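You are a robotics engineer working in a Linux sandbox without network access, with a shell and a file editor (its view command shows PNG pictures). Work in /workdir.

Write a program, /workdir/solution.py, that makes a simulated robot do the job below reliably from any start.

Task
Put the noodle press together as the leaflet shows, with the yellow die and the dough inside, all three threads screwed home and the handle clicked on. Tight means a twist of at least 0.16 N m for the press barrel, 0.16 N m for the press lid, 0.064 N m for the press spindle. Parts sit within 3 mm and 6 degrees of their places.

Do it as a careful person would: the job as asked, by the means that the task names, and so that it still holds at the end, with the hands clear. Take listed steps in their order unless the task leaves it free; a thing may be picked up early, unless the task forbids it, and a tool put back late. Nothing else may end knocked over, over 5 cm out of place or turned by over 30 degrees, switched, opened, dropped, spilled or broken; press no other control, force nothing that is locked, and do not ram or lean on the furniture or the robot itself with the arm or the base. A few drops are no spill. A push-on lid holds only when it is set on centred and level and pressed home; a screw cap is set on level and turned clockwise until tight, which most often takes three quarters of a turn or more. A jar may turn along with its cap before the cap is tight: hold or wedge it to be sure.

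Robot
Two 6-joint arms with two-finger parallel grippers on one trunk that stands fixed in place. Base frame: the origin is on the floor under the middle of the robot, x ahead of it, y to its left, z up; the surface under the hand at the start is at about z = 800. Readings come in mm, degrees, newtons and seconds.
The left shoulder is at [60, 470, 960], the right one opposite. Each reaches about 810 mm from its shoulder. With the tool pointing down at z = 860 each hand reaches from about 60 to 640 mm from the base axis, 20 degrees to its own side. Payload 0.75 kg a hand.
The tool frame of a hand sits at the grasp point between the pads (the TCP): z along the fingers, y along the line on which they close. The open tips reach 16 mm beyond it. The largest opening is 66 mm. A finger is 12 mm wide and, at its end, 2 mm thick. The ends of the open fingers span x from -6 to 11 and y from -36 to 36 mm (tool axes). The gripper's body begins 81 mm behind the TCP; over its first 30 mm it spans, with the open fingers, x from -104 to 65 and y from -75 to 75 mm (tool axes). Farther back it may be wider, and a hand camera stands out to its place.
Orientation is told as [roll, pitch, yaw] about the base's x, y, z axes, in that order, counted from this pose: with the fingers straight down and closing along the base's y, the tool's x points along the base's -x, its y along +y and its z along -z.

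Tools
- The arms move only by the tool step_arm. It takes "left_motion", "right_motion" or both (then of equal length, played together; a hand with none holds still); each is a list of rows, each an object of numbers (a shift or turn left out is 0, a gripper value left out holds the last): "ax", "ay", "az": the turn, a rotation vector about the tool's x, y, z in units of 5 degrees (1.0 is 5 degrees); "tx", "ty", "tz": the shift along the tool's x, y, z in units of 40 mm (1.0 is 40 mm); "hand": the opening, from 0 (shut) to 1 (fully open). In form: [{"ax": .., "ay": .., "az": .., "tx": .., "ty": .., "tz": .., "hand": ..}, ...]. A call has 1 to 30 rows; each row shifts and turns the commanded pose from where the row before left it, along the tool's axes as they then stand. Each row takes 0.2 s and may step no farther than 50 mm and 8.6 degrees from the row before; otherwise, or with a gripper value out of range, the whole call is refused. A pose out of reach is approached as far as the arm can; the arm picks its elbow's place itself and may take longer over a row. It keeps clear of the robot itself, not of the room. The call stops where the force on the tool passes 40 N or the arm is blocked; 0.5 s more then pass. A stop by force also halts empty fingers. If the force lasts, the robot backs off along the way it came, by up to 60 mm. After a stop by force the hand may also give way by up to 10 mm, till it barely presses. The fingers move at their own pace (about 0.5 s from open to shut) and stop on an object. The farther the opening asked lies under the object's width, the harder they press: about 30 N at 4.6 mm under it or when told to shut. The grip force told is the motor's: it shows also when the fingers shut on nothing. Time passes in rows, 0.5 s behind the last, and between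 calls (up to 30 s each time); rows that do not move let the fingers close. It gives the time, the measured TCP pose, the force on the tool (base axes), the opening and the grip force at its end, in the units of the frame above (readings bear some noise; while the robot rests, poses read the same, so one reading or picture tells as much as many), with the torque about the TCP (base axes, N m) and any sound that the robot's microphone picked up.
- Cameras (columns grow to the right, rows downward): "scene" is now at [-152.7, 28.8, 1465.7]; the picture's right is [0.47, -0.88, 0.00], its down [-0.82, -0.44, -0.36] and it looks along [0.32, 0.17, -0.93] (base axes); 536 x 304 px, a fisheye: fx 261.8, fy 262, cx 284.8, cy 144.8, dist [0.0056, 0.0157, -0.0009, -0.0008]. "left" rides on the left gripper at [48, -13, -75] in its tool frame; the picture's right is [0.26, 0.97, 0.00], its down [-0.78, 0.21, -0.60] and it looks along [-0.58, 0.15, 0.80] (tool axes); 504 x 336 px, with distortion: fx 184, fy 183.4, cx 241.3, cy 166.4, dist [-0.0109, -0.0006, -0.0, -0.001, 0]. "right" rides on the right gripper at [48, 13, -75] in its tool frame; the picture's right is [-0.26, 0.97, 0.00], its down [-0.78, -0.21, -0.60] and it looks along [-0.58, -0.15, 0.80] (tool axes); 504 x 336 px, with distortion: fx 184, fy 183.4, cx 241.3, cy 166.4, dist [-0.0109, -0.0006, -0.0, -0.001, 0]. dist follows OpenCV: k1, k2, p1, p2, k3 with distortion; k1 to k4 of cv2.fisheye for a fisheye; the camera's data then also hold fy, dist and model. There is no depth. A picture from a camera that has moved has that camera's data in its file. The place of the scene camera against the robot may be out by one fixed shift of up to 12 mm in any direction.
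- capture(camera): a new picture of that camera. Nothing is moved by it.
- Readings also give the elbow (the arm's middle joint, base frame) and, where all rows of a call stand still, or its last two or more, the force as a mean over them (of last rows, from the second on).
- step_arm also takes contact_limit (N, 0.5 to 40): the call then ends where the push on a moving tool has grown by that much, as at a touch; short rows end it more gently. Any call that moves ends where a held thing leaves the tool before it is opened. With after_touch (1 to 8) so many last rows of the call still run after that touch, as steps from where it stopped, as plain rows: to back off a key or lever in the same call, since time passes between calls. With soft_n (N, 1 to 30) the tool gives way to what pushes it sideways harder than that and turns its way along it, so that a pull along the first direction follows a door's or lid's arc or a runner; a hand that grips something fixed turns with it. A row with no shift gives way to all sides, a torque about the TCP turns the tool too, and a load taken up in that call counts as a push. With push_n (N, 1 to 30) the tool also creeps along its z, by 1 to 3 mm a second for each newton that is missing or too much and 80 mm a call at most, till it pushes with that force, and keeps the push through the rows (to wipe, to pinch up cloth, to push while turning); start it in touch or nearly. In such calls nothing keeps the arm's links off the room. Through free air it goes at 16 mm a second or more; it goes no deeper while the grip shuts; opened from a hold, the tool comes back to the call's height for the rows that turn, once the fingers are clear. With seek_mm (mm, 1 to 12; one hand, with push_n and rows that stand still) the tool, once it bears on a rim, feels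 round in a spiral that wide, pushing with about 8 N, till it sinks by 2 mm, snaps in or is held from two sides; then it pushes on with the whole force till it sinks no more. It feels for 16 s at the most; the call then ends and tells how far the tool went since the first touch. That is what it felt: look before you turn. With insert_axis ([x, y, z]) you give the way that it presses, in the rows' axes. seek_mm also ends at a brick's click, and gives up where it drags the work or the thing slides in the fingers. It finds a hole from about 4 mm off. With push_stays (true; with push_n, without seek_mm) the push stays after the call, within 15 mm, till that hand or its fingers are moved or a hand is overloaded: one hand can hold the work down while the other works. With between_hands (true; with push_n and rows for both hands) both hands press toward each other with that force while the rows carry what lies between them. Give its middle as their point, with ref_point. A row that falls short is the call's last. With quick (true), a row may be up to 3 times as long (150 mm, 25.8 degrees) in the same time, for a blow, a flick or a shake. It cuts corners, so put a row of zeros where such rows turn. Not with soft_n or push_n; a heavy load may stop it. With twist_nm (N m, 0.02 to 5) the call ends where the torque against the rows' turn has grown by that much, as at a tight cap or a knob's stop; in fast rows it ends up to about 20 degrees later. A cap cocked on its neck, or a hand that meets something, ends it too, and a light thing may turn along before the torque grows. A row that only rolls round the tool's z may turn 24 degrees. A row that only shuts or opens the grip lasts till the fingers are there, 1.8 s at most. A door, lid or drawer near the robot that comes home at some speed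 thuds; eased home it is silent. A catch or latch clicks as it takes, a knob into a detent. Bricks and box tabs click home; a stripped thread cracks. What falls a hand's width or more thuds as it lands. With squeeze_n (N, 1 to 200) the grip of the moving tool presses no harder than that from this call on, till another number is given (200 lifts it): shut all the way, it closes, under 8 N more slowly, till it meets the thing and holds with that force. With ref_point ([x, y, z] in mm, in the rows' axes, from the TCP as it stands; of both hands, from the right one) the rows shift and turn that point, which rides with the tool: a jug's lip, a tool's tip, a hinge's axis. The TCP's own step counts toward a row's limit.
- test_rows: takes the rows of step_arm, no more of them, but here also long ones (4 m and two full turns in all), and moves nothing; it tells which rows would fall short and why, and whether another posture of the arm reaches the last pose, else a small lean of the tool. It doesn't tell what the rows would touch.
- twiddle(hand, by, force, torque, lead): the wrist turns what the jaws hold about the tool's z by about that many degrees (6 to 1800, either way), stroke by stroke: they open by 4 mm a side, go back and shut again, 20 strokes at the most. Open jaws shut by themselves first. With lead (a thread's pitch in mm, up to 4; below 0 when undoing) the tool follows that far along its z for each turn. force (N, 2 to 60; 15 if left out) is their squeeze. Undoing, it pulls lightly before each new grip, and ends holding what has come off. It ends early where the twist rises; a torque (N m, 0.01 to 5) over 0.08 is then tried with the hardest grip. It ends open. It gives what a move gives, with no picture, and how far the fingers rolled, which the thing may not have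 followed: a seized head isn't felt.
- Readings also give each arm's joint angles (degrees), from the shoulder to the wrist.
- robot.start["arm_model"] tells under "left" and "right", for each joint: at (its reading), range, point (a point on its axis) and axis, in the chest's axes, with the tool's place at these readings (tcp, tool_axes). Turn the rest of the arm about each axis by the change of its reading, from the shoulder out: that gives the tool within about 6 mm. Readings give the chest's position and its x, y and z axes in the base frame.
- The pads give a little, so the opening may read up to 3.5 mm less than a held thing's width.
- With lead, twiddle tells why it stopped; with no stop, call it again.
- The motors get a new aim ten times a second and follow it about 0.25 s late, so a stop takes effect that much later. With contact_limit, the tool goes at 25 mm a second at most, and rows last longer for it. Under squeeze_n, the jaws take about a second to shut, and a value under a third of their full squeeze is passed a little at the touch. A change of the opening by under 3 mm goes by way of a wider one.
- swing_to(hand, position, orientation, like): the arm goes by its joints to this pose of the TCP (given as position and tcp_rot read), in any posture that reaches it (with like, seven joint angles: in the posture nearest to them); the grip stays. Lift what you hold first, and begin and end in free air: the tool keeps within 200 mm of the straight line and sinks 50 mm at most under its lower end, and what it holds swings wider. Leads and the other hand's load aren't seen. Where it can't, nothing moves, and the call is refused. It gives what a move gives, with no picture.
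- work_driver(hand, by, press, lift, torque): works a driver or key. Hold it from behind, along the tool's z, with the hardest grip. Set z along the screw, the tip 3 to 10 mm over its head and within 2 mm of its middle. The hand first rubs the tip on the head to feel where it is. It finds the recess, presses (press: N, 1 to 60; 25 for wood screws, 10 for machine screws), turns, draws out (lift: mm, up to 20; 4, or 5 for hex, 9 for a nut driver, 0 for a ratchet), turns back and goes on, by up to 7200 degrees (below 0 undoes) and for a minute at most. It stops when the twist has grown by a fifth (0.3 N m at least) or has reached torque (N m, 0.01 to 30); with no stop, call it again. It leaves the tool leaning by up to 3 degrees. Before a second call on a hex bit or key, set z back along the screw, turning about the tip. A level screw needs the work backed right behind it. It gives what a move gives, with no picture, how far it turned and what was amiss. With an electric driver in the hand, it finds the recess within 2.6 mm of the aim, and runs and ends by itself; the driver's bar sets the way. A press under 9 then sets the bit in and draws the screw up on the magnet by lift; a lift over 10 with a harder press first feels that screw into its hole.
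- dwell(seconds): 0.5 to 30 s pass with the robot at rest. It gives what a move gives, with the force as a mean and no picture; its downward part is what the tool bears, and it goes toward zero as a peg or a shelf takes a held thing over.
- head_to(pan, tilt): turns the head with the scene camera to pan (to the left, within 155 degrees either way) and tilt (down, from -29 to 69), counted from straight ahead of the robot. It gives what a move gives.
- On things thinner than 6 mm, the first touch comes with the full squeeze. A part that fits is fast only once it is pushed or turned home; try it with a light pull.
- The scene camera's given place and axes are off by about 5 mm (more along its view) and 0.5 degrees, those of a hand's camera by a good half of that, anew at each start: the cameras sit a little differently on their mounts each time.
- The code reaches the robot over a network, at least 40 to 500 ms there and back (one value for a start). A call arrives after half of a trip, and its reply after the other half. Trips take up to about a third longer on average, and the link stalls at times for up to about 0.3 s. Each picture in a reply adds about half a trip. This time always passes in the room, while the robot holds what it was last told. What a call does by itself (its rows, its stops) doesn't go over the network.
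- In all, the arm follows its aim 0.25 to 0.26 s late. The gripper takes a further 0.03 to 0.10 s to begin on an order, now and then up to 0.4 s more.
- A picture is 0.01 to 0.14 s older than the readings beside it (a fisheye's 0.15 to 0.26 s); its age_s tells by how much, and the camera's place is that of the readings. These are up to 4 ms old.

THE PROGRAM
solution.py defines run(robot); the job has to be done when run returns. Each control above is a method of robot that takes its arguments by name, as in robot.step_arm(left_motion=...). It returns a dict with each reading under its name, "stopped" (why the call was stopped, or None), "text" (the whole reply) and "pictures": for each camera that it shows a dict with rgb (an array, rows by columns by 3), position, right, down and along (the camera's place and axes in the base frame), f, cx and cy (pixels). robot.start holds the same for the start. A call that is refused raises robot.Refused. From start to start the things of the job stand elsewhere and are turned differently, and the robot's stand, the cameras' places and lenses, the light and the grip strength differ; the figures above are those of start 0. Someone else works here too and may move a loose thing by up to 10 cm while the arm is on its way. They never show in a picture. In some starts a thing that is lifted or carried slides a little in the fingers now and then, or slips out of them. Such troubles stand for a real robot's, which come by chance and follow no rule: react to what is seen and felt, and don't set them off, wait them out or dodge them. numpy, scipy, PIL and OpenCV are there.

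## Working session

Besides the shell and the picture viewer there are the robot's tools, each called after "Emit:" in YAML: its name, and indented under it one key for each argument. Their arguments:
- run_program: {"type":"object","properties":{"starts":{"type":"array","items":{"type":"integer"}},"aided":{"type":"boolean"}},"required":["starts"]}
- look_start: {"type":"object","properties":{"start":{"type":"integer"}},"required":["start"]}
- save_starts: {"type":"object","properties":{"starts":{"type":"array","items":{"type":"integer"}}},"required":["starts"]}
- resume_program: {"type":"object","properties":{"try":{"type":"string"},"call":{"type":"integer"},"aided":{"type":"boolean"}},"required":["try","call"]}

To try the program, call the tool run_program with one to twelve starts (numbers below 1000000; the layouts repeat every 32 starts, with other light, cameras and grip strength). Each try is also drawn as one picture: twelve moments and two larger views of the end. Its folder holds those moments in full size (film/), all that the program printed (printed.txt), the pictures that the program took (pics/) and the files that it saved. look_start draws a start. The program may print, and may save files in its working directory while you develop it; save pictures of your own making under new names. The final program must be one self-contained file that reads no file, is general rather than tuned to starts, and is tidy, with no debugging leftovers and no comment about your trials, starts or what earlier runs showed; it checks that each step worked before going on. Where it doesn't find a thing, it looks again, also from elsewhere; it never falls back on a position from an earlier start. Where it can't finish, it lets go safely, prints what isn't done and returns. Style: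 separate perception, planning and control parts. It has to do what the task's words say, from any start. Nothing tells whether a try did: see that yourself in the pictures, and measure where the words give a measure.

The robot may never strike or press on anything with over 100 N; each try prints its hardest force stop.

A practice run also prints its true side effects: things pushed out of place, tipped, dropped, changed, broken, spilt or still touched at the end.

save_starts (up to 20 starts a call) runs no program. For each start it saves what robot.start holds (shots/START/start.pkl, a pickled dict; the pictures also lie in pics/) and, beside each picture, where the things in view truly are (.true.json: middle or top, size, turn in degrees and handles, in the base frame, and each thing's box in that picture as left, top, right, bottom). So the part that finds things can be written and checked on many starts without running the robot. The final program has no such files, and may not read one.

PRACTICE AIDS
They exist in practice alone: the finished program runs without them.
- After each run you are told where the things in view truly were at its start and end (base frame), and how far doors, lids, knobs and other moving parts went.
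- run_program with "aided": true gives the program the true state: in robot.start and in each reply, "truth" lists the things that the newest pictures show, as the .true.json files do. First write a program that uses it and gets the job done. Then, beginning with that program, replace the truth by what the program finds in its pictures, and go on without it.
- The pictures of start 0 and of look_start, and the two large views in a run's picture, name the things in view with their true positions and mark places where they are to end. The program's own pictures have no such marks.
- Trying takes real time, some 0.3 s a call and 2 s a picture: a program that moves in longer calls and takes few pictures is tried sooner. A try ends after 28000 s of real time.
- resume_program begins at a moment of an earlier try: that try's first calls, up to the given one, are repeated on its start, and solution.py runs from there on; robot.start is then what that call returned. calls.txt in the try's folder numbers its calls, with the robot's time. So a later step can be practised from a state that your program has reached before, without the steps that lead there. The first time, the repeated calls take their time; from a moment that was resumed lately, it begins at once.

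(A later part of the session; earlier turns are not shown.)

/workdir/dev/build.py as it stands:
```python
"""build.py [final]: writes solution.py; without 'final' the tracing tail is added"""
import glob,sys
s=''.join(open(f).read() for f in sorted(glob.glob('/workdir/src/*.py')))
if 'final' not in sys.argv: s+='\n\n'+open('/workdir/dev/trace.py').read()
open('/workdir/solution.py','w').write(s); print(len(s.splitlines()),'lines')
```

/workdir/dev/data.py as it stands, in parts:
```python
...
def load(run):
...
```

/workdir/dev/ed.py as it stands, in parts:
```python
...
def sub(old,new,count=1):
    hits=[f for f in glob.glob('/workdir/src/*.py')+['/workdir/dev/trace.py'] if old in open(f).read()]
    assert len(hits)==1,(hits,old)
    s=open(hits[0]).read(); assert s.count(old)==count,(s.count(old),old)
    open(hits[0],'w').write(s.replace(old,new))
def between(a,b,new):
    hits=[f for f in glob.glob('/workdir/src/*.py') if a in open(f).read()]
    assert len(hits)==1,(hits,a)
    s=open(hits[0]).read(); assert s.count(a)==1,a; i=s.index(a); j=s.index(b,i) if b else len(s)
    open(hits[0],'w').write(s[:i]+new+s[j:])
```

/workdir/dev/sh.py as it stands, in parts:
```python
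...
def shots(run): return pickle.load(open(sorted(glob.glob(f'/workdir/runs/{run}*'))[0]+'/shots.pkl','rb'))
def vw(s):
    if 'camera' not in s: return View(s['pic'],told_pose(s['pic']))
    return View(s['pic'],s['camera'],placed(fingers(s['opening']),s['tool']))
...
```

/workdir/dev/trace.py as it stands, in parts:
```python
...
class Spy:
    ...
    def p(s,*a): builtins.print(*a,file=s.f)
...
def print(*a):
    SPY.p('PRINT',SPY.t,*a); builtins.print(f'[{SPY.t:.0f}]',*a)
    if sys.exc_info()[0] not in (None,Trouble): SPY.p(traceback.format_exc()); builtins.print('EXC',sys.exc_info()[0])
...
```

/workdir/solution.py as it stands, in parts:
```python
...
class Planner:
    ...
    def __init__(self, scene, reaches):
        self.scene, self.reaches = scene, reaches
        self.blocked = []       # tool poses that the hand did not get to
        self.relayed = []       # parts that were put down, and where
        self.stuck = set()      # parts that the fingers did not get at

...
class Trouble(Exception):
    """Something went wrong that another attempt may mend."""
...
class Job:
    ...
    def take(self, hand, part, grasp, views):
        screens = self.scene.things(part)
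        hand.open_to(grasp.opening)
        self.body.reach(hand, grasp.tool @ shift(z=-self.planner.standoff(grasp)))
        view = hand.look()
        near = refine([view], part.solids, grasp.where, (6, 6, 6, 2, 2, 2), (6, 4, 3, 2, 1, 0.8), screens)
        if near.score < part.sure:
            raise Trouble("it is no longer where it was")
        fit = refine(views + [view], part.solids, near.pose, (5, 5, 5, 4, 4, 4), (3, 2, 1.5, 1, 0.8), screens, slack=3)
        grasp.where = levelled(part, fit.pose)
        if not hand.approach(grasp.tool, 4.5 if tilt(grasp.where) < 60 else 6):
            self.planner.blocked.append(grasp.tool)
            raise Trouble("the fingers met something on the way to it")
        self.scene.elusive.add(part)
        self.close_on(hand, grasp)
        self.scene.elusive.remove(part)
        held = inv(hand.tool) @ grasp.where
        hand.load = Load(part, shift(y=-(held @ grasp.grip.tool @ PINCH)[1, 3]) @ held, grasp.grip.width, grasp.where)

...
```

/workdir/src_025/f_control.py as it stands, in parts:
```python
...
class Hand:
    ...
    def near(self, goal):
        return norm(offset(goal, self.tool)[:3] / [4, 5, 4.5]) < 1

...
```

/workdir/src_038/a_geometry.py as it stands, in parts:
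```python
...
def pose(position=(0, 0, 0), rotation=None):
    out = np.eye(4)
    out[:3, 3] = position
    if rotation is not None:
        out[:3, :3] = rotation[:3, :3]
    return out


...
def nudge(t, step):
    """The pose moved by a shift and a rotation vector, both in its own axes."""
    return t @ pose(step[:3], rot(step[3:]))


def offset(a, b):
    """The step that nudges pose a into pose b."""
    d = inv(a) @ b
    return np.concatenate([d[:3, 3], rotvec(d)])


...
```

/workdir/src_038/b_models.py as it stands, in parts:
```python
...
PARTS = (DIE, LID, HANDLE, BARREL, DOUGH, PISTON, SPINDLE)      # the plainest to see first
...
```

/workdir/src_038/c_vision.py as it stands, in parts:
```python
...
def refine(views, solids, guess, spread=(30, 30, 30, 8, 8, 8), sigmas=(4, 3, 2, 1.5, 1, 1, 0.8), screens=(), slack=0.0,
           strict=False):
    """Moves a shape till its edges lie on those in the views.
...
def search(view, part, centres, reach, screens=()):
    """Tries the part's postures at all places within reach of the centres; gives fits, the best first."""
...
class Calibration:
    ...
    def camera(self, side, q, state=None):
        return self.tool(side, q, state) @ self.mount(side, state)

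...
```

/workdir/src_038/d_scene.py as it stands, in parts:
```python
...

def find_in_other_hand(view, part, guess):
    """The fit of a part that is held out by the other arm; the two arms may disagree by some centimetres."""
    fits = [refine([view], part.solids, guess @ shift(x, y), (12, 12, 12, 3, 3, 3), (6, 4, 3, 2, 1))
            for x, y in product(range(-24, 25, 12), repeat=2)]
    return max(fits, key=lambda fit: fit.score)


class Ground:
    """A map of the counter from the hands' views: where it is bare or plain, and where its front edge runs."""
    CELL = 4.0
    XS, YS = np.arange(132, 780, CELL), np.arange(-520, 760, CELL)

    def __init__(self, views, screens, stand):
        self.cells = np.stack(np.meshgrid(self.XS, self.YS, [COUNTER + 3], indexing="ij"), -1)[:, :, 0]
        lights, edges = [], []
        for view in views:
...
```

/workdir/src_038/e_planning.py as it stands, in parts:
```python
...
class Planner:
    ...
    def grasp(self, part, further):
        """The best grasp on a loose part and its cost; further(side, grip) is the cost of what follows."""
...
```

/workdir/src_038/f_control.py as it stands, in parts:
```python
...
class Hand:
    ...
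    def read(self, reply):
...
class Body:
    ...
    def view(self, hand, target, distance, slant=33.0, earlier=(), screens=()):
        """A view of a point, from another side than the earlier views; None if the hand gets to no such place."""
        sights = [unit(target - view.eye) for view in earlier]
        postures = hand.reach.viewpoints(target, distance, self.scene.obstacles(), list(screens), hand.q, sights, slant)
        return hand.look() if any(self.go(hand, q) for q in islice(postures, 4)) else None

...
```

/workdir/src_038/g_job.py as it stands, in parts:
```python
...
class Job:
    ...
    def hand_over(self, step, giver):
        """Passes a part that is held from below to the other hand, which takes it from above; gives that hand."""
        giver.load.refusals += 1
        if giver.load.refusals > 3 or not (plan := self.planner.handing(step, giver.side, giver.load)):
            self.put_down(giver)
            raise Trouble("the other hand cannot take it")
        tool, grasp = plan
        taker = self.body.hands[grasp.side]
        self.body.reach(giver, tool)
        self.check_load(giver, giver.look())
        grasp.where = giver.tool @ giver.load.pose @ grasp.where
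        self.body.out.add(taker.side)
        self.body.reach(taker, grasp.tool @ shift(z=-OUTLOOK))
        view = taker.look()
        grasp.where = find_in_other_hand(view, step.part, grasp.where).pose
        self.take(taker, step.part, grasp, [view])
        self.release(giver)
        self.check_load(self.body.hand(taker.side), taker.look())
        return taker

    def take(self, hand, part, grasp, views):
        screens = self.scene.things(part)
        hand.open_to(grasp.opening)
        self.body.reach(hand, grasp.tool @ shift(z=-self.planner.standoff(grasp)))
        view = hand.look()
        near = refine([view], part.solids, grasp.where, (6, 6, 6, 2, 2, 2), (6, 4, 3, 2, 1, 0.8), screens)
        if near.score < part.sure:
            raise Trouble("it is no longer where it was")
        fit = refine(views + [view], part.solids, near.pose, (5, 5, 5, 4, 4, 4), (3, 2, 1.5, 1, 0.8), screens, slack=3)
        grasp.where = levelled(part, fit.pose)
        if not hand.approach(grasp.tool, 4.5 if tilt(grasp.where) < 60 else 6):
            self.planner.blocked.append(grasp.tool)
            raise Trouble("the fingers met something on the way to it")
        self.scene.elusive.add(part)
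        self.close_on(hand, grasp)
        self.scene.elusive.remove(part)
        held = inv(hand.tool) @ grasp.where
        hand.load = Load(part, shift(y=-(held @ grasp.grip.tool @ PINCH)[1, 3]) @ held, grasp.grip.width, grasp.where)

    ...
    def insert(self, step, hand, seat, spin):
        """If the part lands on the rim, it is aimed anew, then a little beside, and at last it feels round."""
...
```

View /workdir/dev/m.png

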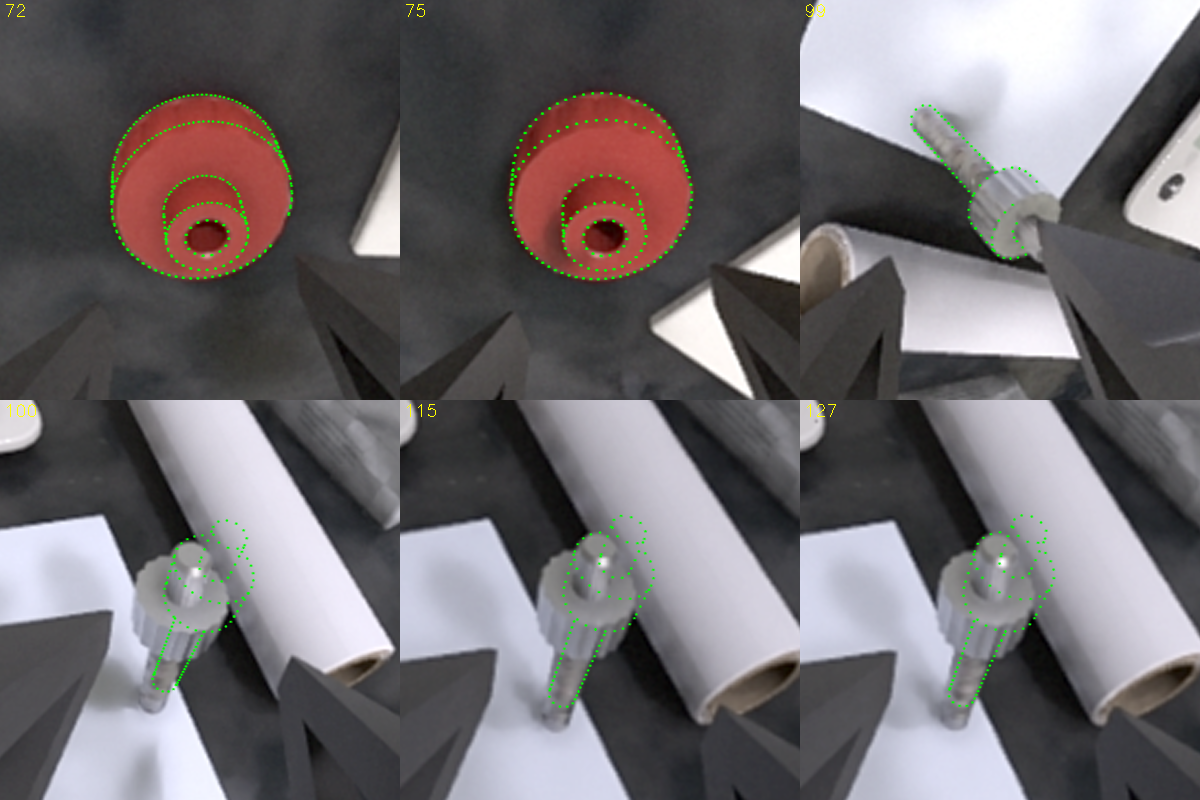

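```bash
cd /workdir; cat > /tmp/e2.py <<'EOF'
import sys; sys.path.insert(0,'/workdir/dev')
from ed import *
between('def find_in_other_hand(','class Ground:','''def find_close_by(view, part, guess, screens=()):
    """The fit of a part in a close view; views from other postures or by the other arm may be off by some centimetres."""
    fits = []
    for aside in sorted(product(range(-24, 25, 12), repeat=2), key=norm):
        start = pose(view.camera[:3, :2] @ aside) @ guess
        fits.append(refine([view], part.solids, start, (8, 8, 8, 2, 2, 2), (6, 4, 3, 2, 1, 0.8), screens))
        if fits[-1].score > part.sure + 0.25:
            break
    return max(fits, key=lambda fit: fit.score)


''')
sub('find_in_other_hand(view, step.part, grasp.where)','find_close_by(view, step.part, grasp.where)')
sub('near = refine([view], part.solids, grasp.where, (6, 6, 6, 2, 2, 2), (6, 4, 3, 2, 1, 0.8), screens)','near = find_close_by(view, part, grasp.where, screens)')
EOF
cat dev/ed.py; grep -n "find_in_other_hand\|refine pick\|'pick'\|\"pick\"\|take" dev/trace.py | cut -c1-220; sed -n '/^def refine/,/^def likelihood/p' src/c_vision.py
```

```text
import glob
def sub(old,new,count=1):
    hits=[f for f in glob.glob('/workdir/src/*.py')+['/workdir/dev/trace.py'] if old in open(f).read()]
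    assert len(hits)==1,(hits,old)
    s=open(hits[0]).read(); assert s.count(old)==count,(s.count(old),old)
    open(hits[0],'w').write(s.replace(old,new))
def between(a,b,new):
    hits=[f for f in glob.glob('/workdir/src/*.py') if a in open(f).read()]
    assert len(hits)==1,(hits,a)
    s=open(hits[0]).read(); assert s.count(a)==1,a; i=s.index(a); j=s.index(b,i) if b else len(s)
    open(hits[0],'w').write(s[:i]+new+s[j:])
59:    if who in('take','hand_over'):
60:        keep('pick',solids,r.pose,views[-1]); return f"pick n{len(views)} s{r.score:.2f} sh{r.share:.2f} d{offset(a[0],r.pose)}"
def refine(views, solids, guess, spread=(30, 30, 30, 8, 8, 8), sigmas=(4, 3, 2, 1.5, 1, 1, 0.8), screens=(), slack=0.0,
           strict=False):
    """Moves a shape till its edges lie on those in the views.

    spread tells how far the guess may be off, slack how far the other cameras may be off against the last.
    """
    prior = np.diag(1 / np.square(np.concatenate([spread, np.full(3 * len(views) - 3, max(slack, 1e-3))])))
    where, shifts = guess, np.zeros((len(views), 3))
    information, lines = 0 * prior, []
    for sigma in sigmas:
        lines = [(k, view, outline(view, solids, where @ pose(shifts[k]), screens)) for k, view in enumerate(views)]
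        lines = [(k, view, line) for k, view, line in lines if len(line) >= 8]
        if not lines:
            return Fit(guess)
        for _ in range(2):
            information, pull = 0 * prior, np.zeros(len(prior))
            for k, view, line in lines:
                moves = [0 * line.points + axis for axis in (X, Y, Z)] + [line.points @ skew for skew in SKEWS]
                moved = view.project(apply(where, line.points + shifts[k] + 0.01 * np.array(moves + [0 * line.points])))
                line.uv = moved[-1]
                pixels = 0.8 + (sigma - 0.8) * np.clip(view.focal[0] / norm(apply(where, solids[0].ball[0]) - view.eye), 0.4, 2)
                error, faith = find_edges(view, line.uv, line.normals, pixels)
                jacobian = np.zeros((len(line), len(prior) + 3))
                jacobian[:, :6] = ((moved[:-1] - line.uv) * line.normals).sum(2).T / 0.01
                jacobian[:, 6 + 3 * k:9 + 3 * k] = jacobian[:, :3]
                jacobian = jacobian[:, :-3]
                weight = faith * np.where(line.inside == line.outside, 0.4, 1) / (1.5 * pixels) ** 2
                information += jacobian.T @ (jacobian * weight[:, None])
                pull += jacobian.T @ (weight * error)
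            back = np.concatenate([offset(where, guess), -shifts[:-1].ravel()])
            step = np.linalg.solve(information + prior, pull + prior @ back)
            where = nudge(where, step[:6])
            shifts[:-1] += step[6:].reshape(-1, 3)
    shares = [line.share for _, _, line in lines]
    scores, evidence = np.array([agreement(view, solids, line, strict) for _, view, line in lines]).T
    return Fit(where, np.average(scores, weights=shares), max(shares), evidence.sum(), information[:6, :6])


def likelihood(where):
```

```bash
cd /workdir; sed -i 's/part.sure + 0.25/part.sure + 0.15/' /tmp/e2.py; python3 /tmp/e2.py; sed -i "s/if who in('take','hand_over'):/if who in('take','hand_over','find_close_by'):/" dev/trace.py; python3 dev/build.py; cd dev; cat > near.py <<'EOF'
from sh import *
import re
P={p.name:p for p in PARTS}
for d in sorted(glob.glob('/workdir/runs/03[3-8]_start*')):
    run=d.split('/')[-1]; S=None
    log=open(d+'/log.txt').read().split('\n'); cur=None; part=None; T=''
    for l in log:
        m=re.search(r'capture \w+ (\d+)',l)
        if m: cur=int(m.group(1))
        m=re.match(r'> carry_out (\w+)',l)
        if m: part=P[m.group(1)]
        m=re.match(r'refine pick n1 s([\d.]+) .*d\[(.*?)\]',l)
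        if m and float(m.group(1))<part.sure+.15:
            S=S or pickle.load(open(d+'/shots.pkl','rb')); s=S[cur]; v=vw(s)
            f=[x for x in s['fits'] if x[0]=='pick'][0]; res=v.camera@f[2]; dd=np.array(m.group(2).split(),float)
            guess=nudge(res,-dd); t=time.process_time(); fit=find_close_by(v,part,guess)
            print(run,cur,part.name,'old',m.group(1),dd[:3],'new %.2f'%fit.score,np.round(offset(guess,fit.pose),0),'cpu%.1f'%(time.process_time()-t),flush=True)
EOF
OMP_NUM_THREADS=1 timeout 400 python3 near.py
```

```text
2774 lines
033_start100 33 barrel old 0.64 [-2.8 -1.1 -2. ] new 0.66 [-2. -2. -4. -2.  2.  0.] cpu0.6
033_start102 116 handle old 0.04 [-2.3  4.1  1.2] new 0.14 [-33.  26.  -7.   1.  -0.  -0.] cpu1.3
033_start112 108 lid old 0.59 [ 1.3  1.3 -4.7] new 0.62 [  2.   2. -17.   2.   1.  -0.] cpu0.2
033_start125 69 lid old 0.03 [ 6.4 -0.   6.2] new 0.16 [-24.  27.  -5.  -0.   2.  -0.] cpu1.1
033_start128 68 dough old 0.42 [ 3.1  3.5 -3.6] new 0.45 [ 3.  3. -3. -3. -0.  0.] cpu1.0
034_start129 23 die old 0.00 [ 0.3 -0.6 -0.7] new 0.04 [-10.  23.  -1.   0.   0.   0.] cpu1.1
034_start133 50 dough old 0.00 [-3.5 -7.3 -1.9] new 0.06 [ 19. -30.  10.  -1.  -0.  -0.] cpu0.7
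034_start135 50 dough old 0.59 [1.2 1.  0.7] new 0.59 [ 1.  1.  1. -0. -1. -0.] cpu0.8
034_start135 67 lid old 0.06 [-2.4 -5.1  7.6] new 0.83 [15. 27. -0. -1. -1. -0.] cpu0.7
034_start138 23 die old 0.00 [ 7.2 -5.5 10.1] new 0.00 [ 7. -6. 10.  0. -0.  0.] cpu1.0
034_start142 125 handle old 0.04 [-1.3  3.6  1.2] new 0.27 [ -2. -33.  -5.   1.   1.  -1.] cpu1.3Traceback (most recent call last):
  File "/workdir/dev/near.py", line 13, in <module>
    if m and float(m.group(1))<part.sure+.15:
                               ^^^^^^^^^
AttributeError: 'NoneType' object has no attribute 'sure'
```

```bash
cd /workdir/dev; sed -i 's/if m and float(m.group(1))<part.sure/if m and part and float(m.group(1))<part.sure/; s/03\[3-8\]/03[6-8]/' near.py; OMP_NUM_THREADS=1 timeout 400 python3 near.py;  python3 sh.py 033_start112 108 z=70 first
```

```text
036_start153 62 piston old 0.53 [ 4.3 -4.  -3.6] new 0.53 [ 5. -4. -3. -1. -1.  0.] cpu1.5
036_start153 77 piston old 0.54 [ 6.3 -9.2  4.4] new 0.53 [ 6. -9.  6. -1. -2. -0.] cpu1.3
036_start153 85 piston old 0.00 [-2.3  0.8  2.9] new 0.40 [-2.  1. -8.  0. -0. -0.] cpu1.2
036_start155 67 piston old 0.31 [-6.6  0.8  3.1] new 0.37 [-2. -8. -1. -2.  1. -0.] cpu1.2
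036_start155 76 piston old 0.49 [ 0.  -0.2  0.6] new 0.49 [ 0. -0.  1.  0. -0. -0.] cpu1.1
036_start162 73 piston old 0.50 [1.5 0.  0.4] new 0.50 [ 1.  0.  0. -0. -0. -0.] cpu1.1
036_start168 23 die old 0.00 [ 2.2  0.  -0.8] new 0.00 [ 2.  0. -1. -0.  0.  0.] cpu0.8
037_start164 35 barrel old 0.64 [-1.9 -1.5 -1.3] new 0.66 [-1. -2. -4. -2.  2. -0.] cpu0.3
037_start169 41 barrel old 0.53 [  0.7 -12.3   3.7] new 0.73 [  1. -11.   4.   2.  -4.   0.] cpu0.1
038_start196 35 barrel old 0.64 [-1.9 -2.3 -7.4] new 0.64 [-2. -2. -8. -1.  5. -0.] cpu1.3
038_start198 67 lid old 0.00 [-1.  -0.4 -0.2] new 0.01 [-14.  -7.  -4.  -0.  -0.  -0.] cpu1.1
038_start198 100 spindle old 0.19 [-5.2 -5.7 -6.4] new 0.72 [ 10. -10.  -0.   0.   2.  -0.] cpu0.1
038_start198 103 spindle old 0.19 [-7.4 -4.4 -7.2] new 0.71 [  9. -10.  -0.   0.   1.  -0.] cpu0.1
038_start198 106 spindle old 0.12 [-6.1 -4.8 -4.7] new 0.70 [  8. -11.  -0.   0.   2.  -0.] cpu0.1
038_start198 109 spindle old 0.18 [-6.4 -3.8 -7.7] new 0.72 [  9. -10.  -1.  -0.   2.   0.] cpu0.1
038_start198 112 spindle old 0.06 [-8.8 -4.2 -6.4] new 0.74 [  8. -11.  -0.   0.   2.  -0.] cpu0.1
038_start198 115 spindle old 0.36 [-8.4 -8.5 -9.6] new 0.69 [  9. -10.   0.   0.   2.  -0.] cpu0.1
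038_start198 118 spindle old 0.20 [-7.7 -5.  -9.9] new 0.72 [ 10. -10.  -1.  -0.   1.  -0.] cpu0.1
038_start198 121 spindle old 0.23 [-9.8 -4.9 -9.4] new 0.75 [  9. -11.  -0.  -0.   2.  -0.] cpu0.2
038_start198 124 spindle old 0.13 [-8.3 -6.  -7.9] new 0.73 [  9. -11.   0.   0.   1.  -0.] cpu0.1
038_start198 127 spindle old 0.32 [-7.4 -8.5 -7.7] new 0.71 [  9. -10.   0.  -0.   2.  -0.] cpu0.1
```

View /workdir/dev/m.png

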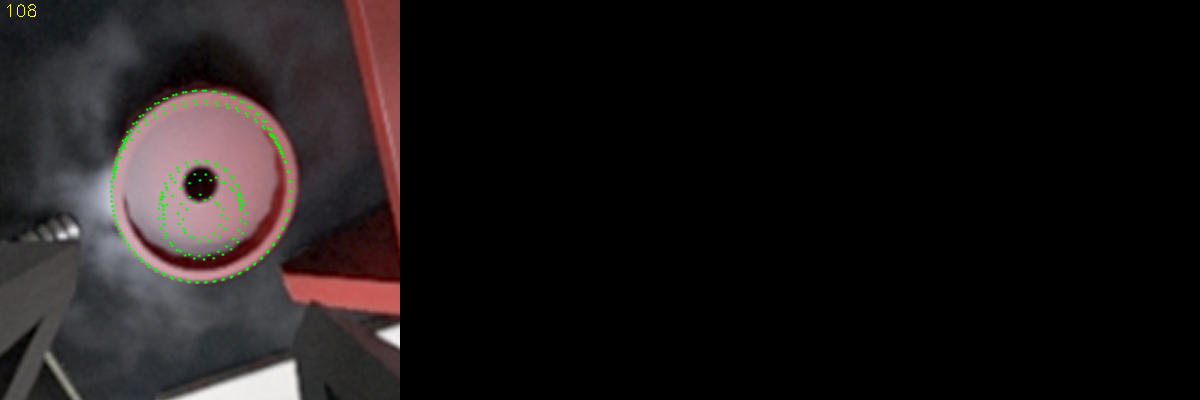

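```bash
cd /workdir; cat > /tmp/e3.py <<'EOF'
import sys; sys.path.insert(0,'/workdir/dev')
from ed import *
sub('''        if near.score < part.sure:
            raise Trouble("it is no longer where it was")''','''        if near.score < part.sure:
            self.planner.blocked.append(grasp.tool)
            raise Trouble("it is no longer where it was")''')
sub("# tool poses that the hand did not get to","# tool poses at which a grasp failed")
EOF
python3 /tmp/e3.py; cat dev/build.py; python3 dev/build.py final; python3 -m pyflakes solution.py 2>&1 | head; python3 - <<'EOF'
import ast,re,collections
src=open('/workdir/solution.py').read(); t=ast.parse(src)
names=collections.Counter(re.findall(r'[A-Za-z_]\w*',src))
for n in ast.walk(t):
    if isinstance(n,(ast.FunctionDef,ast.ClassDef)) and names[n.name]<2: print('unused',n.name)
    if isinstance(n,ast.Assign):
        for x in n.targets:
            if isinstance(x,ast.Name) and x.id.isupper() and names[x.id]<2: print('unused const',x.id)
            if isinstance(x,ast.Attribute) and names[x.attr]<2: print('unused attr',x.attr)
    if isinstance(n,(ast.Import,ast.ImportFrom)):
        for a in n.names:
            if names[(a.asname or a.name)]<2: print('unused import',a.name)
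print(max(map(len,src.split('\n'))), len(src.split('\n')))
EOF
grep -n "open(\|pickle\|truth\|print(\|trial\|debug\|TODO\|earlier run\|start [0-9]" solution.py; head -32 solution.py; dev/s 038_start195 '> carry_out lid' 'PRINT 553' 30
```

```text
"""build.py [final]: writes solution.py; without 'final' the tracing tail is added"""
import glob,sys
s=''.join(open(f).read() for f in sorted(glob.glob('/workdir/src/*.py')))
if 'final' not in sys.argv: s+='\n\n'+open('/workdir/dev/trace.py').read()
open('/workdir/solution.py','w').write(s); print(len(s.splitlines()),'lines')
2670 lines
python3.13: No module named pyflakes
unused import partial
unused import least_squares
unused __len__
133 2671
956:            trial = pose((view.eye - middle) * nearer) @ guess @ turn(Z, twist)
957:            line = outline(view, solids, trial, pixels=6)
966:                best = (votes.max(), about_eye @ trial)
2287:                print(f"{name}: {trouble}")
2670:    print("Not done: " + ", ".join(missing) if missing else "The press is put together.")
"""Puts the noodle press together: die, barrel, dough, piston, lid, spindle, handle.

The file has five parts: geometry, models of the things, perception, planning and control,
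followed by the job itself. Lengths are in mm, angles in degrees, poses are 4 x 4 matrices.
"""
from copy import copy
from dataclasses import dataclass, field
from functools import cached_property, lru_cache, partial
from itertools import cycle, islice, product

import cv2
import numpy as np
from scipy.optimize import least_squares
from scipy.spatial import ConvexHull
from scipy.spatial.transform import Rotation

# ======================================================================================
# Geometry
# ======================================================================================

X, Y, Z = np.eye(3)


def unit(v):
    v = np.asarray(v, float)
    return v / np.maximum(np.linalg.norm(v, axis=-1, keepdims=True), 1e-12)


def norm(v):
    return float(np.linalg.norm(v))


> carry_out lid t=423.6
dragging now 1.50 stay 
@63 examine lid r60 s0.76 [307.3 -209.6 823.6] t12 T[297 -210 825] t0 y40 z10
direct 5.08 right w26 lean45 tool-tilt37 hd-57
relay 2.25 left w26 lean50 tool-tilt45 hd-72
@64 refine pick n1 s0.86 sh1.00 d[0.4 2.7 0.8 9 -3.9 -0] 
refine pick n3 s0.79 sh1.00 d[0.8 0.2 0.1 1 -2.1 -0] 
approach True [-0.3 0.5 0.1 -0.1 -0.1 -0.2] 
@65 refit_held lid s0.71 sh0.93 d[-1.4 -0.2 0.6 0.2 1 0.1] [307.5 -204.8 861.1] t2 T[298 -207 862] t1 y42 z46 
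> put_down 
resting_place [348 416 825.8] t0
PRINT 502.6 lid: the arm was stopped on its way
> carry_out lid t=505.4
> set_on lid t=505.4
> put_down 
resting_place [348 416 825.8] t0
@66 refit_held lid s0.66 sh0.94 d[0.7 -0.1 -5.7 -0.3 0.5 -0] [347.1 417.4 848.9] t1 T[336 417 846] t2 y97 z30 
lower 1 (to -26) miss[0.6 0.4] touch[350.5 416.1 847.2] 
PRINT 518.8 lid: it cannot be set on the way it is held
> carry_out lid t=520.9
dragging now 1.50 stay 
@68 examine lid r60 s0.81 [347 416.6 825.7] t1 T[336 416 825] t0 y98 z10
direct 0.00 left w26 lean0 tool-tilt0 hd42
@69 refine pick n1 s0.92 sh0.99 d[-0.7 -0.3 -0.2 -0.4 0.9 0] 
refine pick n3 s0.85 sh1.00 d[0 0.2 0.1 0.5 -0.2 -0] 
approach True [0.3 -0.4 0.5 0 0.1 -0.1] 
@70 PRINT 552.8 lid: it slipped out of the fingers
> carry_out lid t=556
dragging now 1.50 stay 
@72 examine lid r60 s0.86 [345.4 390.3 826.1] t1 T[334 390 825] t0 y123 z10
```

```bash
cd /workdir; dev/f 038_start195 '> carry_out spindle' 'PRINT 737' 14; dev/f 038_start210 '> carry_out handle' 'PRINT 942' 14;  dev/f 038_start194 '> carry_out handle' 'PRINT 1056' 24
```

```text
> carry_out spindle t=707.8
dragging now 1.50 stay 
@92 examine spindle r60 s0.70 [508.9 187.2 844.2] t0 T[498 187 846] t0 y-5 z0
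direct 0.01 left w26 lean0 tool-tilt0 hd-122
@93 refine pick n1 s0.81 sh1.00 d[-0.8 -0.3 1.6 0 -0.1 0] 
approach True [-0.4 -0.4 -0.2 0.1 -0.1 0] 
@94 PRINT 737.3 spindle: it slipped out of the fingers
> carry_out spindle t=740.9
dragging now 1.50 stay 
@96 examine spindle r60 s0.32 [501.6 243.8 806.9] t78 T[490 240 811] t83 y4 z-10
examine spindle r110 s0.35 [500.8 243.4 807.4] t80 T[490 240 811] t83 y4 z-10
@105 find spindle s0.43 [501 240.7 809] t84 T[490 240 811] t83 y4 z-10
@107 examine spindle r60 s0.50 [503.9 240.5 808.4] t83 T[490 240 811] t83 y4 z-10
direct 16.14 left w26 lean90 tool-tilt7 hd96
> carry_out handle t=871.9
@105 examine handle r60 s0.72 [436.3 -213.7 817.7] t0 T[433 -216 816] t0 y104 z0
direct 8.71 right w24 lean30 tool-tilt30 hd-75
relay 9.03 right w24 lean40 tool-tilt40 hd-75
@106 refine pick n1 s0.82 sh1.00 d[-0.5 0.1 -1.5 -0.5 1.7 -0.1] 
approach True [-0.3 -0.6 -0.2 0.1 0.1 0] 
@107 refit_held handle s0.76 sh0.98 d[-1.4 0 0.2 -0.3 -2.3 0.1] [437 -215 864.3] t2 T[434 -216 864] t0 y105 z48 
> set_on handle t=933
@108 refit_held handle s0.71 sh0.90 d[0.7 0.2 0.2 0.4 2.6 0] [298.7 7.3 1164.4] t2 T[298 6 1166] t2 y-90 z347 
PRINT 941.6 handle: there is no way for the arm
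> carry_out handle t=944.8
> set_on handle t=944.8
@109 refit_held handle s0.65 sh0.91 d[0.2 0.3 0 0.7 0.5 -0.3] [267.1 70.8 1110.9] t1 T[267 70 1113] t1 y-120 z297 
@110 refit_held handle s0.61 sh0.91 d[0 0.3 0.3 0.2 -0.7 0.2] [335.3 71.1 1099.5] t0 T[335 70 1101] t1 y-120 z285 
> carry_out handle t=949.4
@112 examine handle r60 s0.71 [311.1 -225.7 826.1] t1 T[312 -224 826] t0 y72 z10
direct 10.44 right w16 lean45 tool-tilt45 hd117
relay 5.20 right w24 lean0 tool-tilt0 hd-95
@113 refine pick n1 s0.86 sh1.00 d[-0.3 -1.5 1 -0.8 0.2 -0.3] 
approach True [0.6 0.2 0 0 -0.2 -0.1] 
@114 refit_held handle s0.71 sh0.91 d[0.3 -0.1 1 -0.4 0 -0] [310.9 -225.9 878.6] t0 T[311 -224 877] t0 y72 z61 
> put_down 
resting_place [408 -52 825.8] t0
@115 refit_held handle s0.73 sh0.91 d[0.4 -0.1 -0.2 -0.1 -0.8 -0] [410.1 -52.5 853.3] t1 T[410 -49 853] t0 y-29 z37 
lower 0.1 (to -26) miss[-2.1 -0.4] touch[405.7 -51.2 828.8] 
@117 examine handle r60 s0.82 [405.2 -53.1 826.1] t1 T[405 -50 826] t0 y-29 z10
direct 2.63 left w24 lean15 tool-tilt15 hd-30
@118 refine pick n1 s0.79 sh1.00 d[0.7 0.3 -4.9 -0.1 -0.5 -0] 
approach False [1.9 0.6 -13 -0.4 0.5 -0.1] 
PRINT 1055.5 handle: the fingers met something on the way to it
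> carry_out handle t=1059.9
@120 examine handle r60 s0.77 [404.6 -53.2 825.3] t1 T[405 -50 826] t0 y-29 z10
direct 5.62 left w24 lean15 tool-tilt15 hd-30
relay 6.63 left w24 lean15 tool-tilt15 hd-30
@121 refine pick n1 s0.79 sh1.00 d[0.1 0 -3.8 -0.4 -0.3 0.2] 
approach True [-0.2 0.4 0.9 0.1 0 -0.2] 
@122 refit_held handle s0.77 sh0.88 d[-1.2 -0.3 0.5 0.4 0.3 0] [404.8 -53.5 872.5] t1 T[406 -50 876] t0 y-30 z60 
> set_on handle t=1145.2
```

```bash
cd /workdir; grep -n -B4 "PRINT 502.6" runs/038_start195/log.txt | cut -c1-330; sed -i 's/^from functools import cached_property, lru_cache, partial$/from functools import cached_property, lru_cache/; /^from scipy.optimize import least_squares$/d' src/a_geometry.py; grep -n "partial\|least_squares" dev/trace.py src/*.py; sed -n '1,/^class Planner/p' src/e_planning.py
```

```text
378-  #234 498.7 step {'left_mo': 30} [339.3, 426.2, 937.9] [-0.4, -47.7, -12.9] F [0.8, 0.3, 0.7] T [0.0, 0.07, -0.07] o 23.4 21.5  
379-  #235 499.9 step {'left_mo': 8} [343.7, 437.1, 916.6] [3.9, -46.7, -13.4] F [1.2, 0.6, 0.5] T [-0.09, 0.08, -0.14] o 23.4 21.9  {'left hand out of reach, approached as far as the arm can': "row 2 (row 2: the arm can't take that pose from this posture; short by 4.0 mm and 0.0 degrees)"}
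380-  #236 501.3 step {'left_mo': 15} [340.0, 442.5, 906.0] [5.1, -45.2, -13.2] F [0.7, 1.3, 0.1] T [-0.07, 0.04, -0.12] o 23.4 22.2  {'left hand out of reach, approached as far as the arm can': "row 3 (row 3: the arm can't take that pose from this posture; short by 5.0 mm and 1.0 degrees)"}
381-  #237 502.6 step {'left_mo': 16} [336.2, 446.1, 897.2] [5.5, -43.5, -13.2] F [1.2, 0.4, -1.2] T [-0.06, 0.06, -0.1] o 23.4 22.3  {'left hand out of reach, approached as far as the arm can': 'row 3 (row 3: joint 6 at its end (1 is at the shoulder); short by 6.0 mm and 2.0 degrees)'}
382:PRINT 502.6 lid: the arm was stopped on its way


# ======================================================================================
# Planning
# ======================================================================================

PLENTY = 40.0       # clearances beyond this are not told apart
STROKE = 252.0      # how far the wrist turns in one go
STANDOFF = 45.0     # from how far back a part is approached
OUTLOOK = 110.0     # from how far back a part in the other hand is first looked at


@lru_cache(maxsize=None)
def gripper_skin(opening):
    """Points on the gripper in the tool's frame, densest at the fingertips."""
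    blades = fingers(opening)
    tips = np.vstack([blade.skin(4) for blade in blades[::2]])
    return np.vstack([tips[tips[:, 2] > -8]] + [blade.skin(13) for blade in blades] + [part.skin(26) for part in PALM])


def clearance(points, solids):
    """For each point, how far it is from the solids."""
    gaps = np.full(len(points), 2 * PLENTY)
    low, high = points.min(0), points.max(0)
    for solid in solids:
        middle, radius = solid.ball
        if norm(middle - np.clip(middle, low, high)) < radius + 2 * PLENTY:
            near = ((points - middle) ** 2).sum(1) < (radius + 2 * PLENTY) ** 2
            gaps[near] = np.minimum(gaps[near], solid.distance(points[near]))
    return gaps


def aimed(bearing, lean, spin=0.0):
    """The orientation of a tool that points down, leans towards a bearing and is rolled about itself."""
    return turn(Z, bearing) @ turn(Y, -lean) @ DOWN @ turn(Z, spin)


def cheapest(options, surcharge):
    """Of (cost, option) pairs, the best once a surcharge is added that is slow to work out."""
    best = (np.inf, None)
    for cost, option in sorted(options, key=lambda pair: pair[0]):
        if cost >= best[0]:
            break
        best = min(best, (cost + surcharge(option), option), key=lambda pair: pair[0])
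    return best


class Reach:
    """Tells where one arm can go, and by which way."""
    FOREARM = 32.0
    LEVERS = np.array([7, 9, 7, 5.4, 5.4, 5.4])     # mm at the tool for each degree of a joint
    FIELD = np.array([1.25, 0.87])      # half the picture's width and height, over the focal length
    SIGHT = unit([-0.31, 0, 0.95])      # in the tool's frame: the camera looks this way over the fingertips

    def __init__(self, side, calibration):
        self.side, self.calibration, self.arm = side, calibration, calibration.arms[side]

    def joints(self, tool):
        q = self.calibration.joints(self.side, tool)
        return q if q is not None and self.arm.room(q) > 2 else None

    def strain(self, q):
        """How poorly the arm is placed for fine work: stretched, near a joint's end or with a straight wrist."""
        return (2.0 * ramp(q[2] - self.arm.crank, 50, 12) ** 2 + 1.5 * ramp(self.arm.room(q), 12, 0) ** 2
                + 2.0 * ramp(abs(q[4]), 28, 5) ** 2 + (q[3] / 90) ** 2 + 0.2 * (q[5] / 180) ** 2)

    def effort(self, *tools):
        """The greatest strain on a short way through those poses."""
        postures = []
        for tool in tools:
            postures.append(self.joints(tool))
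            if postures[-1] is None or np.abs(postures[-1] - postures[0]).max() > 45:
                return np.inf
        return max(self.strain(q) for q in postures)

    def gap(self, q, opening, obstacles, load=None):
        """The clearance of the forearm, the gripper and its load (points in the tool's frame)."""
        elbow, wrist, tool = self.arm.links(q + self.calibration.errors(self.side, q))
        skin = gripper_skin(2 * round(opening / 2))
        points = apply(tool, skin if load is None else np.vstack([skin, load]))
        return min(clearance(points, obstacles + TRUNK).min(), PLENTY,
                   clearance(np.linspace(elbow, wrist, 8), obstacles).min() - self.FOREARM)

    def crowding(self, tool, opening, things, floor, clutter=()):
        """The cost of working that near to the things, the floor and likely clutter; far from the tips, more room is needed."""
        skin, q = gripper_skin(2 * round(opening / 2)), self.joints(tool)
        if q is None:
            return np.inf
        points = apply(tool, skin)
        needed = 1.5 + 0.09 * np.linalg.norm(skin[:, ::2] - PINCH[:3:2, 3], axis=1)
        aside, above = clearance(points, things + TRUNK), points[:, 2] - floor(points)
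        elbow, wrist, _ = self.arm.links(q + self.calibration.errors(self.side, q))
        forearm = np.linspace(elbow, wrist, 8)
        arm = min(clearance(forearm, things + TRUNK).min(), forearm[:, 2].min() - COUNTER - 28) - self.FOREARM - 12
        share = (np.minimum(aside, above) / needed).min()
        if share < 0.3 or arm < 0:
            return np.inf
        aside, above = min((aside - needed).min(), arm), above - needed
        return (1.5 * ramp(aside, 14, 0) ** 2 + 0.6 * ramp(above[skin[:, 2] < -20].min(), 20, 0) + ramp(above.min(), 3, 0)
                + (share < 1) * (3 + 8 * (1 - share)) + 4 * ramp(clearance(points[skin[:, 2] < -60], clutter).min(), 10, -10))

    def sight(self, tool, points, screens):
        """The share of the points that the hand's camera has in its picture, not hidden by the screens."""
        camera = tool @ self.calibration.mounts[self.side]
        own = apply(inv(camera), points)
        seen = (np.abs(own[:, :2]) < own[:, 2:] * self.FIELD).all(1)
        return np.mean(seen & (np.min([solid.entry(camera[:3, 3], points) for solid in screens], 0) > 1))

    def between(self, start, goal, pace, eased=False):
        """Joint readings from start (left out) to goal, no joint moving the tool by much more than pace in each.

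        An eased way begins and ends gently: the shoulder is slower off the mark than the elbow, which makes the hand dip.
        """
        travel = norm(self.arm.forward(goal)[:3, 3] - self.arm.forward(start)[:3, 3])
        count = int(np.ceil(max((np.abs(goal - start) * self.LEVERS).max() / pace, travel / pace, 1))) + 2 * eased
        speeds = np.minimum(np.arange(1, count + 1) / 4, np.arange(count, 0, -1) / 2).clip(0, 1) if eased else np.ones(count)
        return list(start + np.outer(np.cumsum(speeds) / speeds.sum(), goal - start))

    def raised(self, q, height, drawn):
        """Readings with the tool lifted to a height and drawn in at least that far; it tilts if the wrist comes to its end."""
        tool = self.calibration.tool(self.side, q)
        inward = unit((self.arm.shoulder - tool[:3, 3]) * [1, 1, 0])
        for further in (0, 15, 30, 60, 100, 150):
            lifted = self.calibration.joints(self.side, pose(inward * (drawn + further) + Z * max(height - tool[2, 3], 0)) @ tool)
            if lifted is not None and np.abs(lifted - q)[3:].max() < 90:
                lifted[3:] = lifted.clip(self.arm.low + 3, self.arm.high - 3)[3:]
                if self.arm.room(lifted) > 2:
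                    return lifted
        return None

    def route(self, start, goal, opening, obstacles, load=None, margin=25.0):
        """Corner postures of the lowest way to the goal that keeps the margin, else of the clearest; or None."""
        ends = [self.calibration.tool(self.side, q)[:3, 3] for q in (start, goal)]
        end_gaps = [self.gap(q, opening, obstacles, load) for q in (start, goal)]

        def wanted(place):
            """Near an end of the way less room will do; an obstacle that the end lies in is left steeply."""
            spans = [(gap - 3, norm(place - end)) for gap, end in zip(end_gaps, ends)]
            return min([margin] + [min(max(gap, 0) + 0.15 * far, gap + 0.7 * far) for gap, far in spans])

        def spare(corners, beat):
            least = np.inf
            for a, b in zip([start] + corners, corners):
                for q in self.between(a, b, 25):
                    least = min(least, self.gap(q, opening, obstacles, load) - wanted(self.calibration.tool(self.side, q)[:3, 3]))
                    if least < beat:
                        return least
            return least

        top = max(end[2] for end in ends)
        options = [[goal]]
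        for drawn, height in product((0, 90), top + np.array([0, 40, 90, 150, 230, 320])):
            up, down = self.raised(start, height, drawn), self.raised(goal, height, drawn)
            lift, sink = (self.raised(q, min(height, end[2] + 90), 0) for q, end in zip((start, goal), ends))
            options.append([lift, up, down, sink, goal] if drawn else [up, down, goal])
        best, most = None, min(0, *end_gaps) - 0.6 * margin
        for corners in options:
            corners = [q for q in corners if q is not None]
            if (least := spare(corners, most)) > most:
                best, most = corners, least
                if most >= 0:
                    break
        return best

    def viewpoints(self, target, distance, obstacles, screens, start, earlier=(), slant=33.0):
        """Postures from which the camera sees the target, the best first; earlier lines of sight are shunned."""
        bearing = heading(target - self.arm.shoulder)
        around = target + 12 * np.array([X, -X, Y, -Y])
        options = []
        for swung, lean, spin in product((0, -30, 30, -60, 60), (-15, 0, 15, 30, 45, 60), (0, -50, 50, -100, 100, -150, 150)):
            tool = aimed(bearing + swung, lean, spin)
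            sight = tool[:3, :3] @ self.SIGHT
            eye = target - sight * distance
            tool[:3, 3] = eye - tool[:3, :3] @ self.calibration.mounts[self.side][:3, 3]
            q = self.joints(tool)
            if q is not None:
                alike = sum(4 * ramp(angle_between(sight, other), 50, 0) ** 2 for other in earlier)
                hidden = np.mean(np.min([solid.entry(eye, around) for solid in screens] + [np.ones(4)], 0) < 0.9)
                cost = ((angle_between(sight, -Z) - slant) / 18) ** 2 + np.abs(q - start).max() / 150
                options.append((cost + alike + 12 * hidden + 0.5 * self.strain(q), q))
        for _, q in sorted(options, key=lambda option: option[0]):
            if self.gap(q, MAX_OPENING, obstacles) > 22:
                yield q


@dataclass
class Grasp:
    """A planned pick: the part's pose is turned about its axis so that the grip applies as it stands."""
    side: str
    where: np.ndarray
    grip: Grip

    @property
    def tool(self):
        return self.where @ self.grip.tool

    @property
    def opening(self):
        return min(MAX_OPENING, self.grip.width + 18)


@lru_cache(maxsize=None)
def fits_round(part, grip):
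    """Whether the fingers can get to a grip and close on it without meeting the part elsewhere."""
    widths = (grip.width + 2, (grip.width + min(MAX_OPENING, grip.width + 18)) / 2, min(MAX_OPENING, grip.width + 18))
    ways = [(0, width) for width in widths] + [(back, widths[-1]) for back in (8, 16, 28)]
    return all(clearance(apply(grip.tool @ shift(z=-back), gripper_skin(2 * round(width / 2))), part.solids).min() > 0.3
               for back, width in ways)


def changes_hands(part, tool):
    """Whether a part held by that tool pose is passed to the other hand: it is held from below, and too flat to lay down."""
    return part.squat and tool[2, 2] > 0.2


class Planner:
```

```bash
cd /workdir; sed -i 's/\btrial\b/placing/g' src/c_vision.py; grep -n "placing" src/c_vision.py; python3 dev/build.py final; python3 -c "import solution; print('ok')"; rm -rf src_039; cp -r src src_039; cp solution.py final_039.py; md5sum solution.py
```

```text
411:            placing = pose((view.eye - middle) * nearer) @ guess @ turn(Z, twist)
412:            line = outline(view, solids, placing, pixels=6)
421:                best = (votes.max(), about_eye @ placing)
2669 lines
ok
5adf52b3e7973edcc86519fb85db0c6f  solution.py
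```

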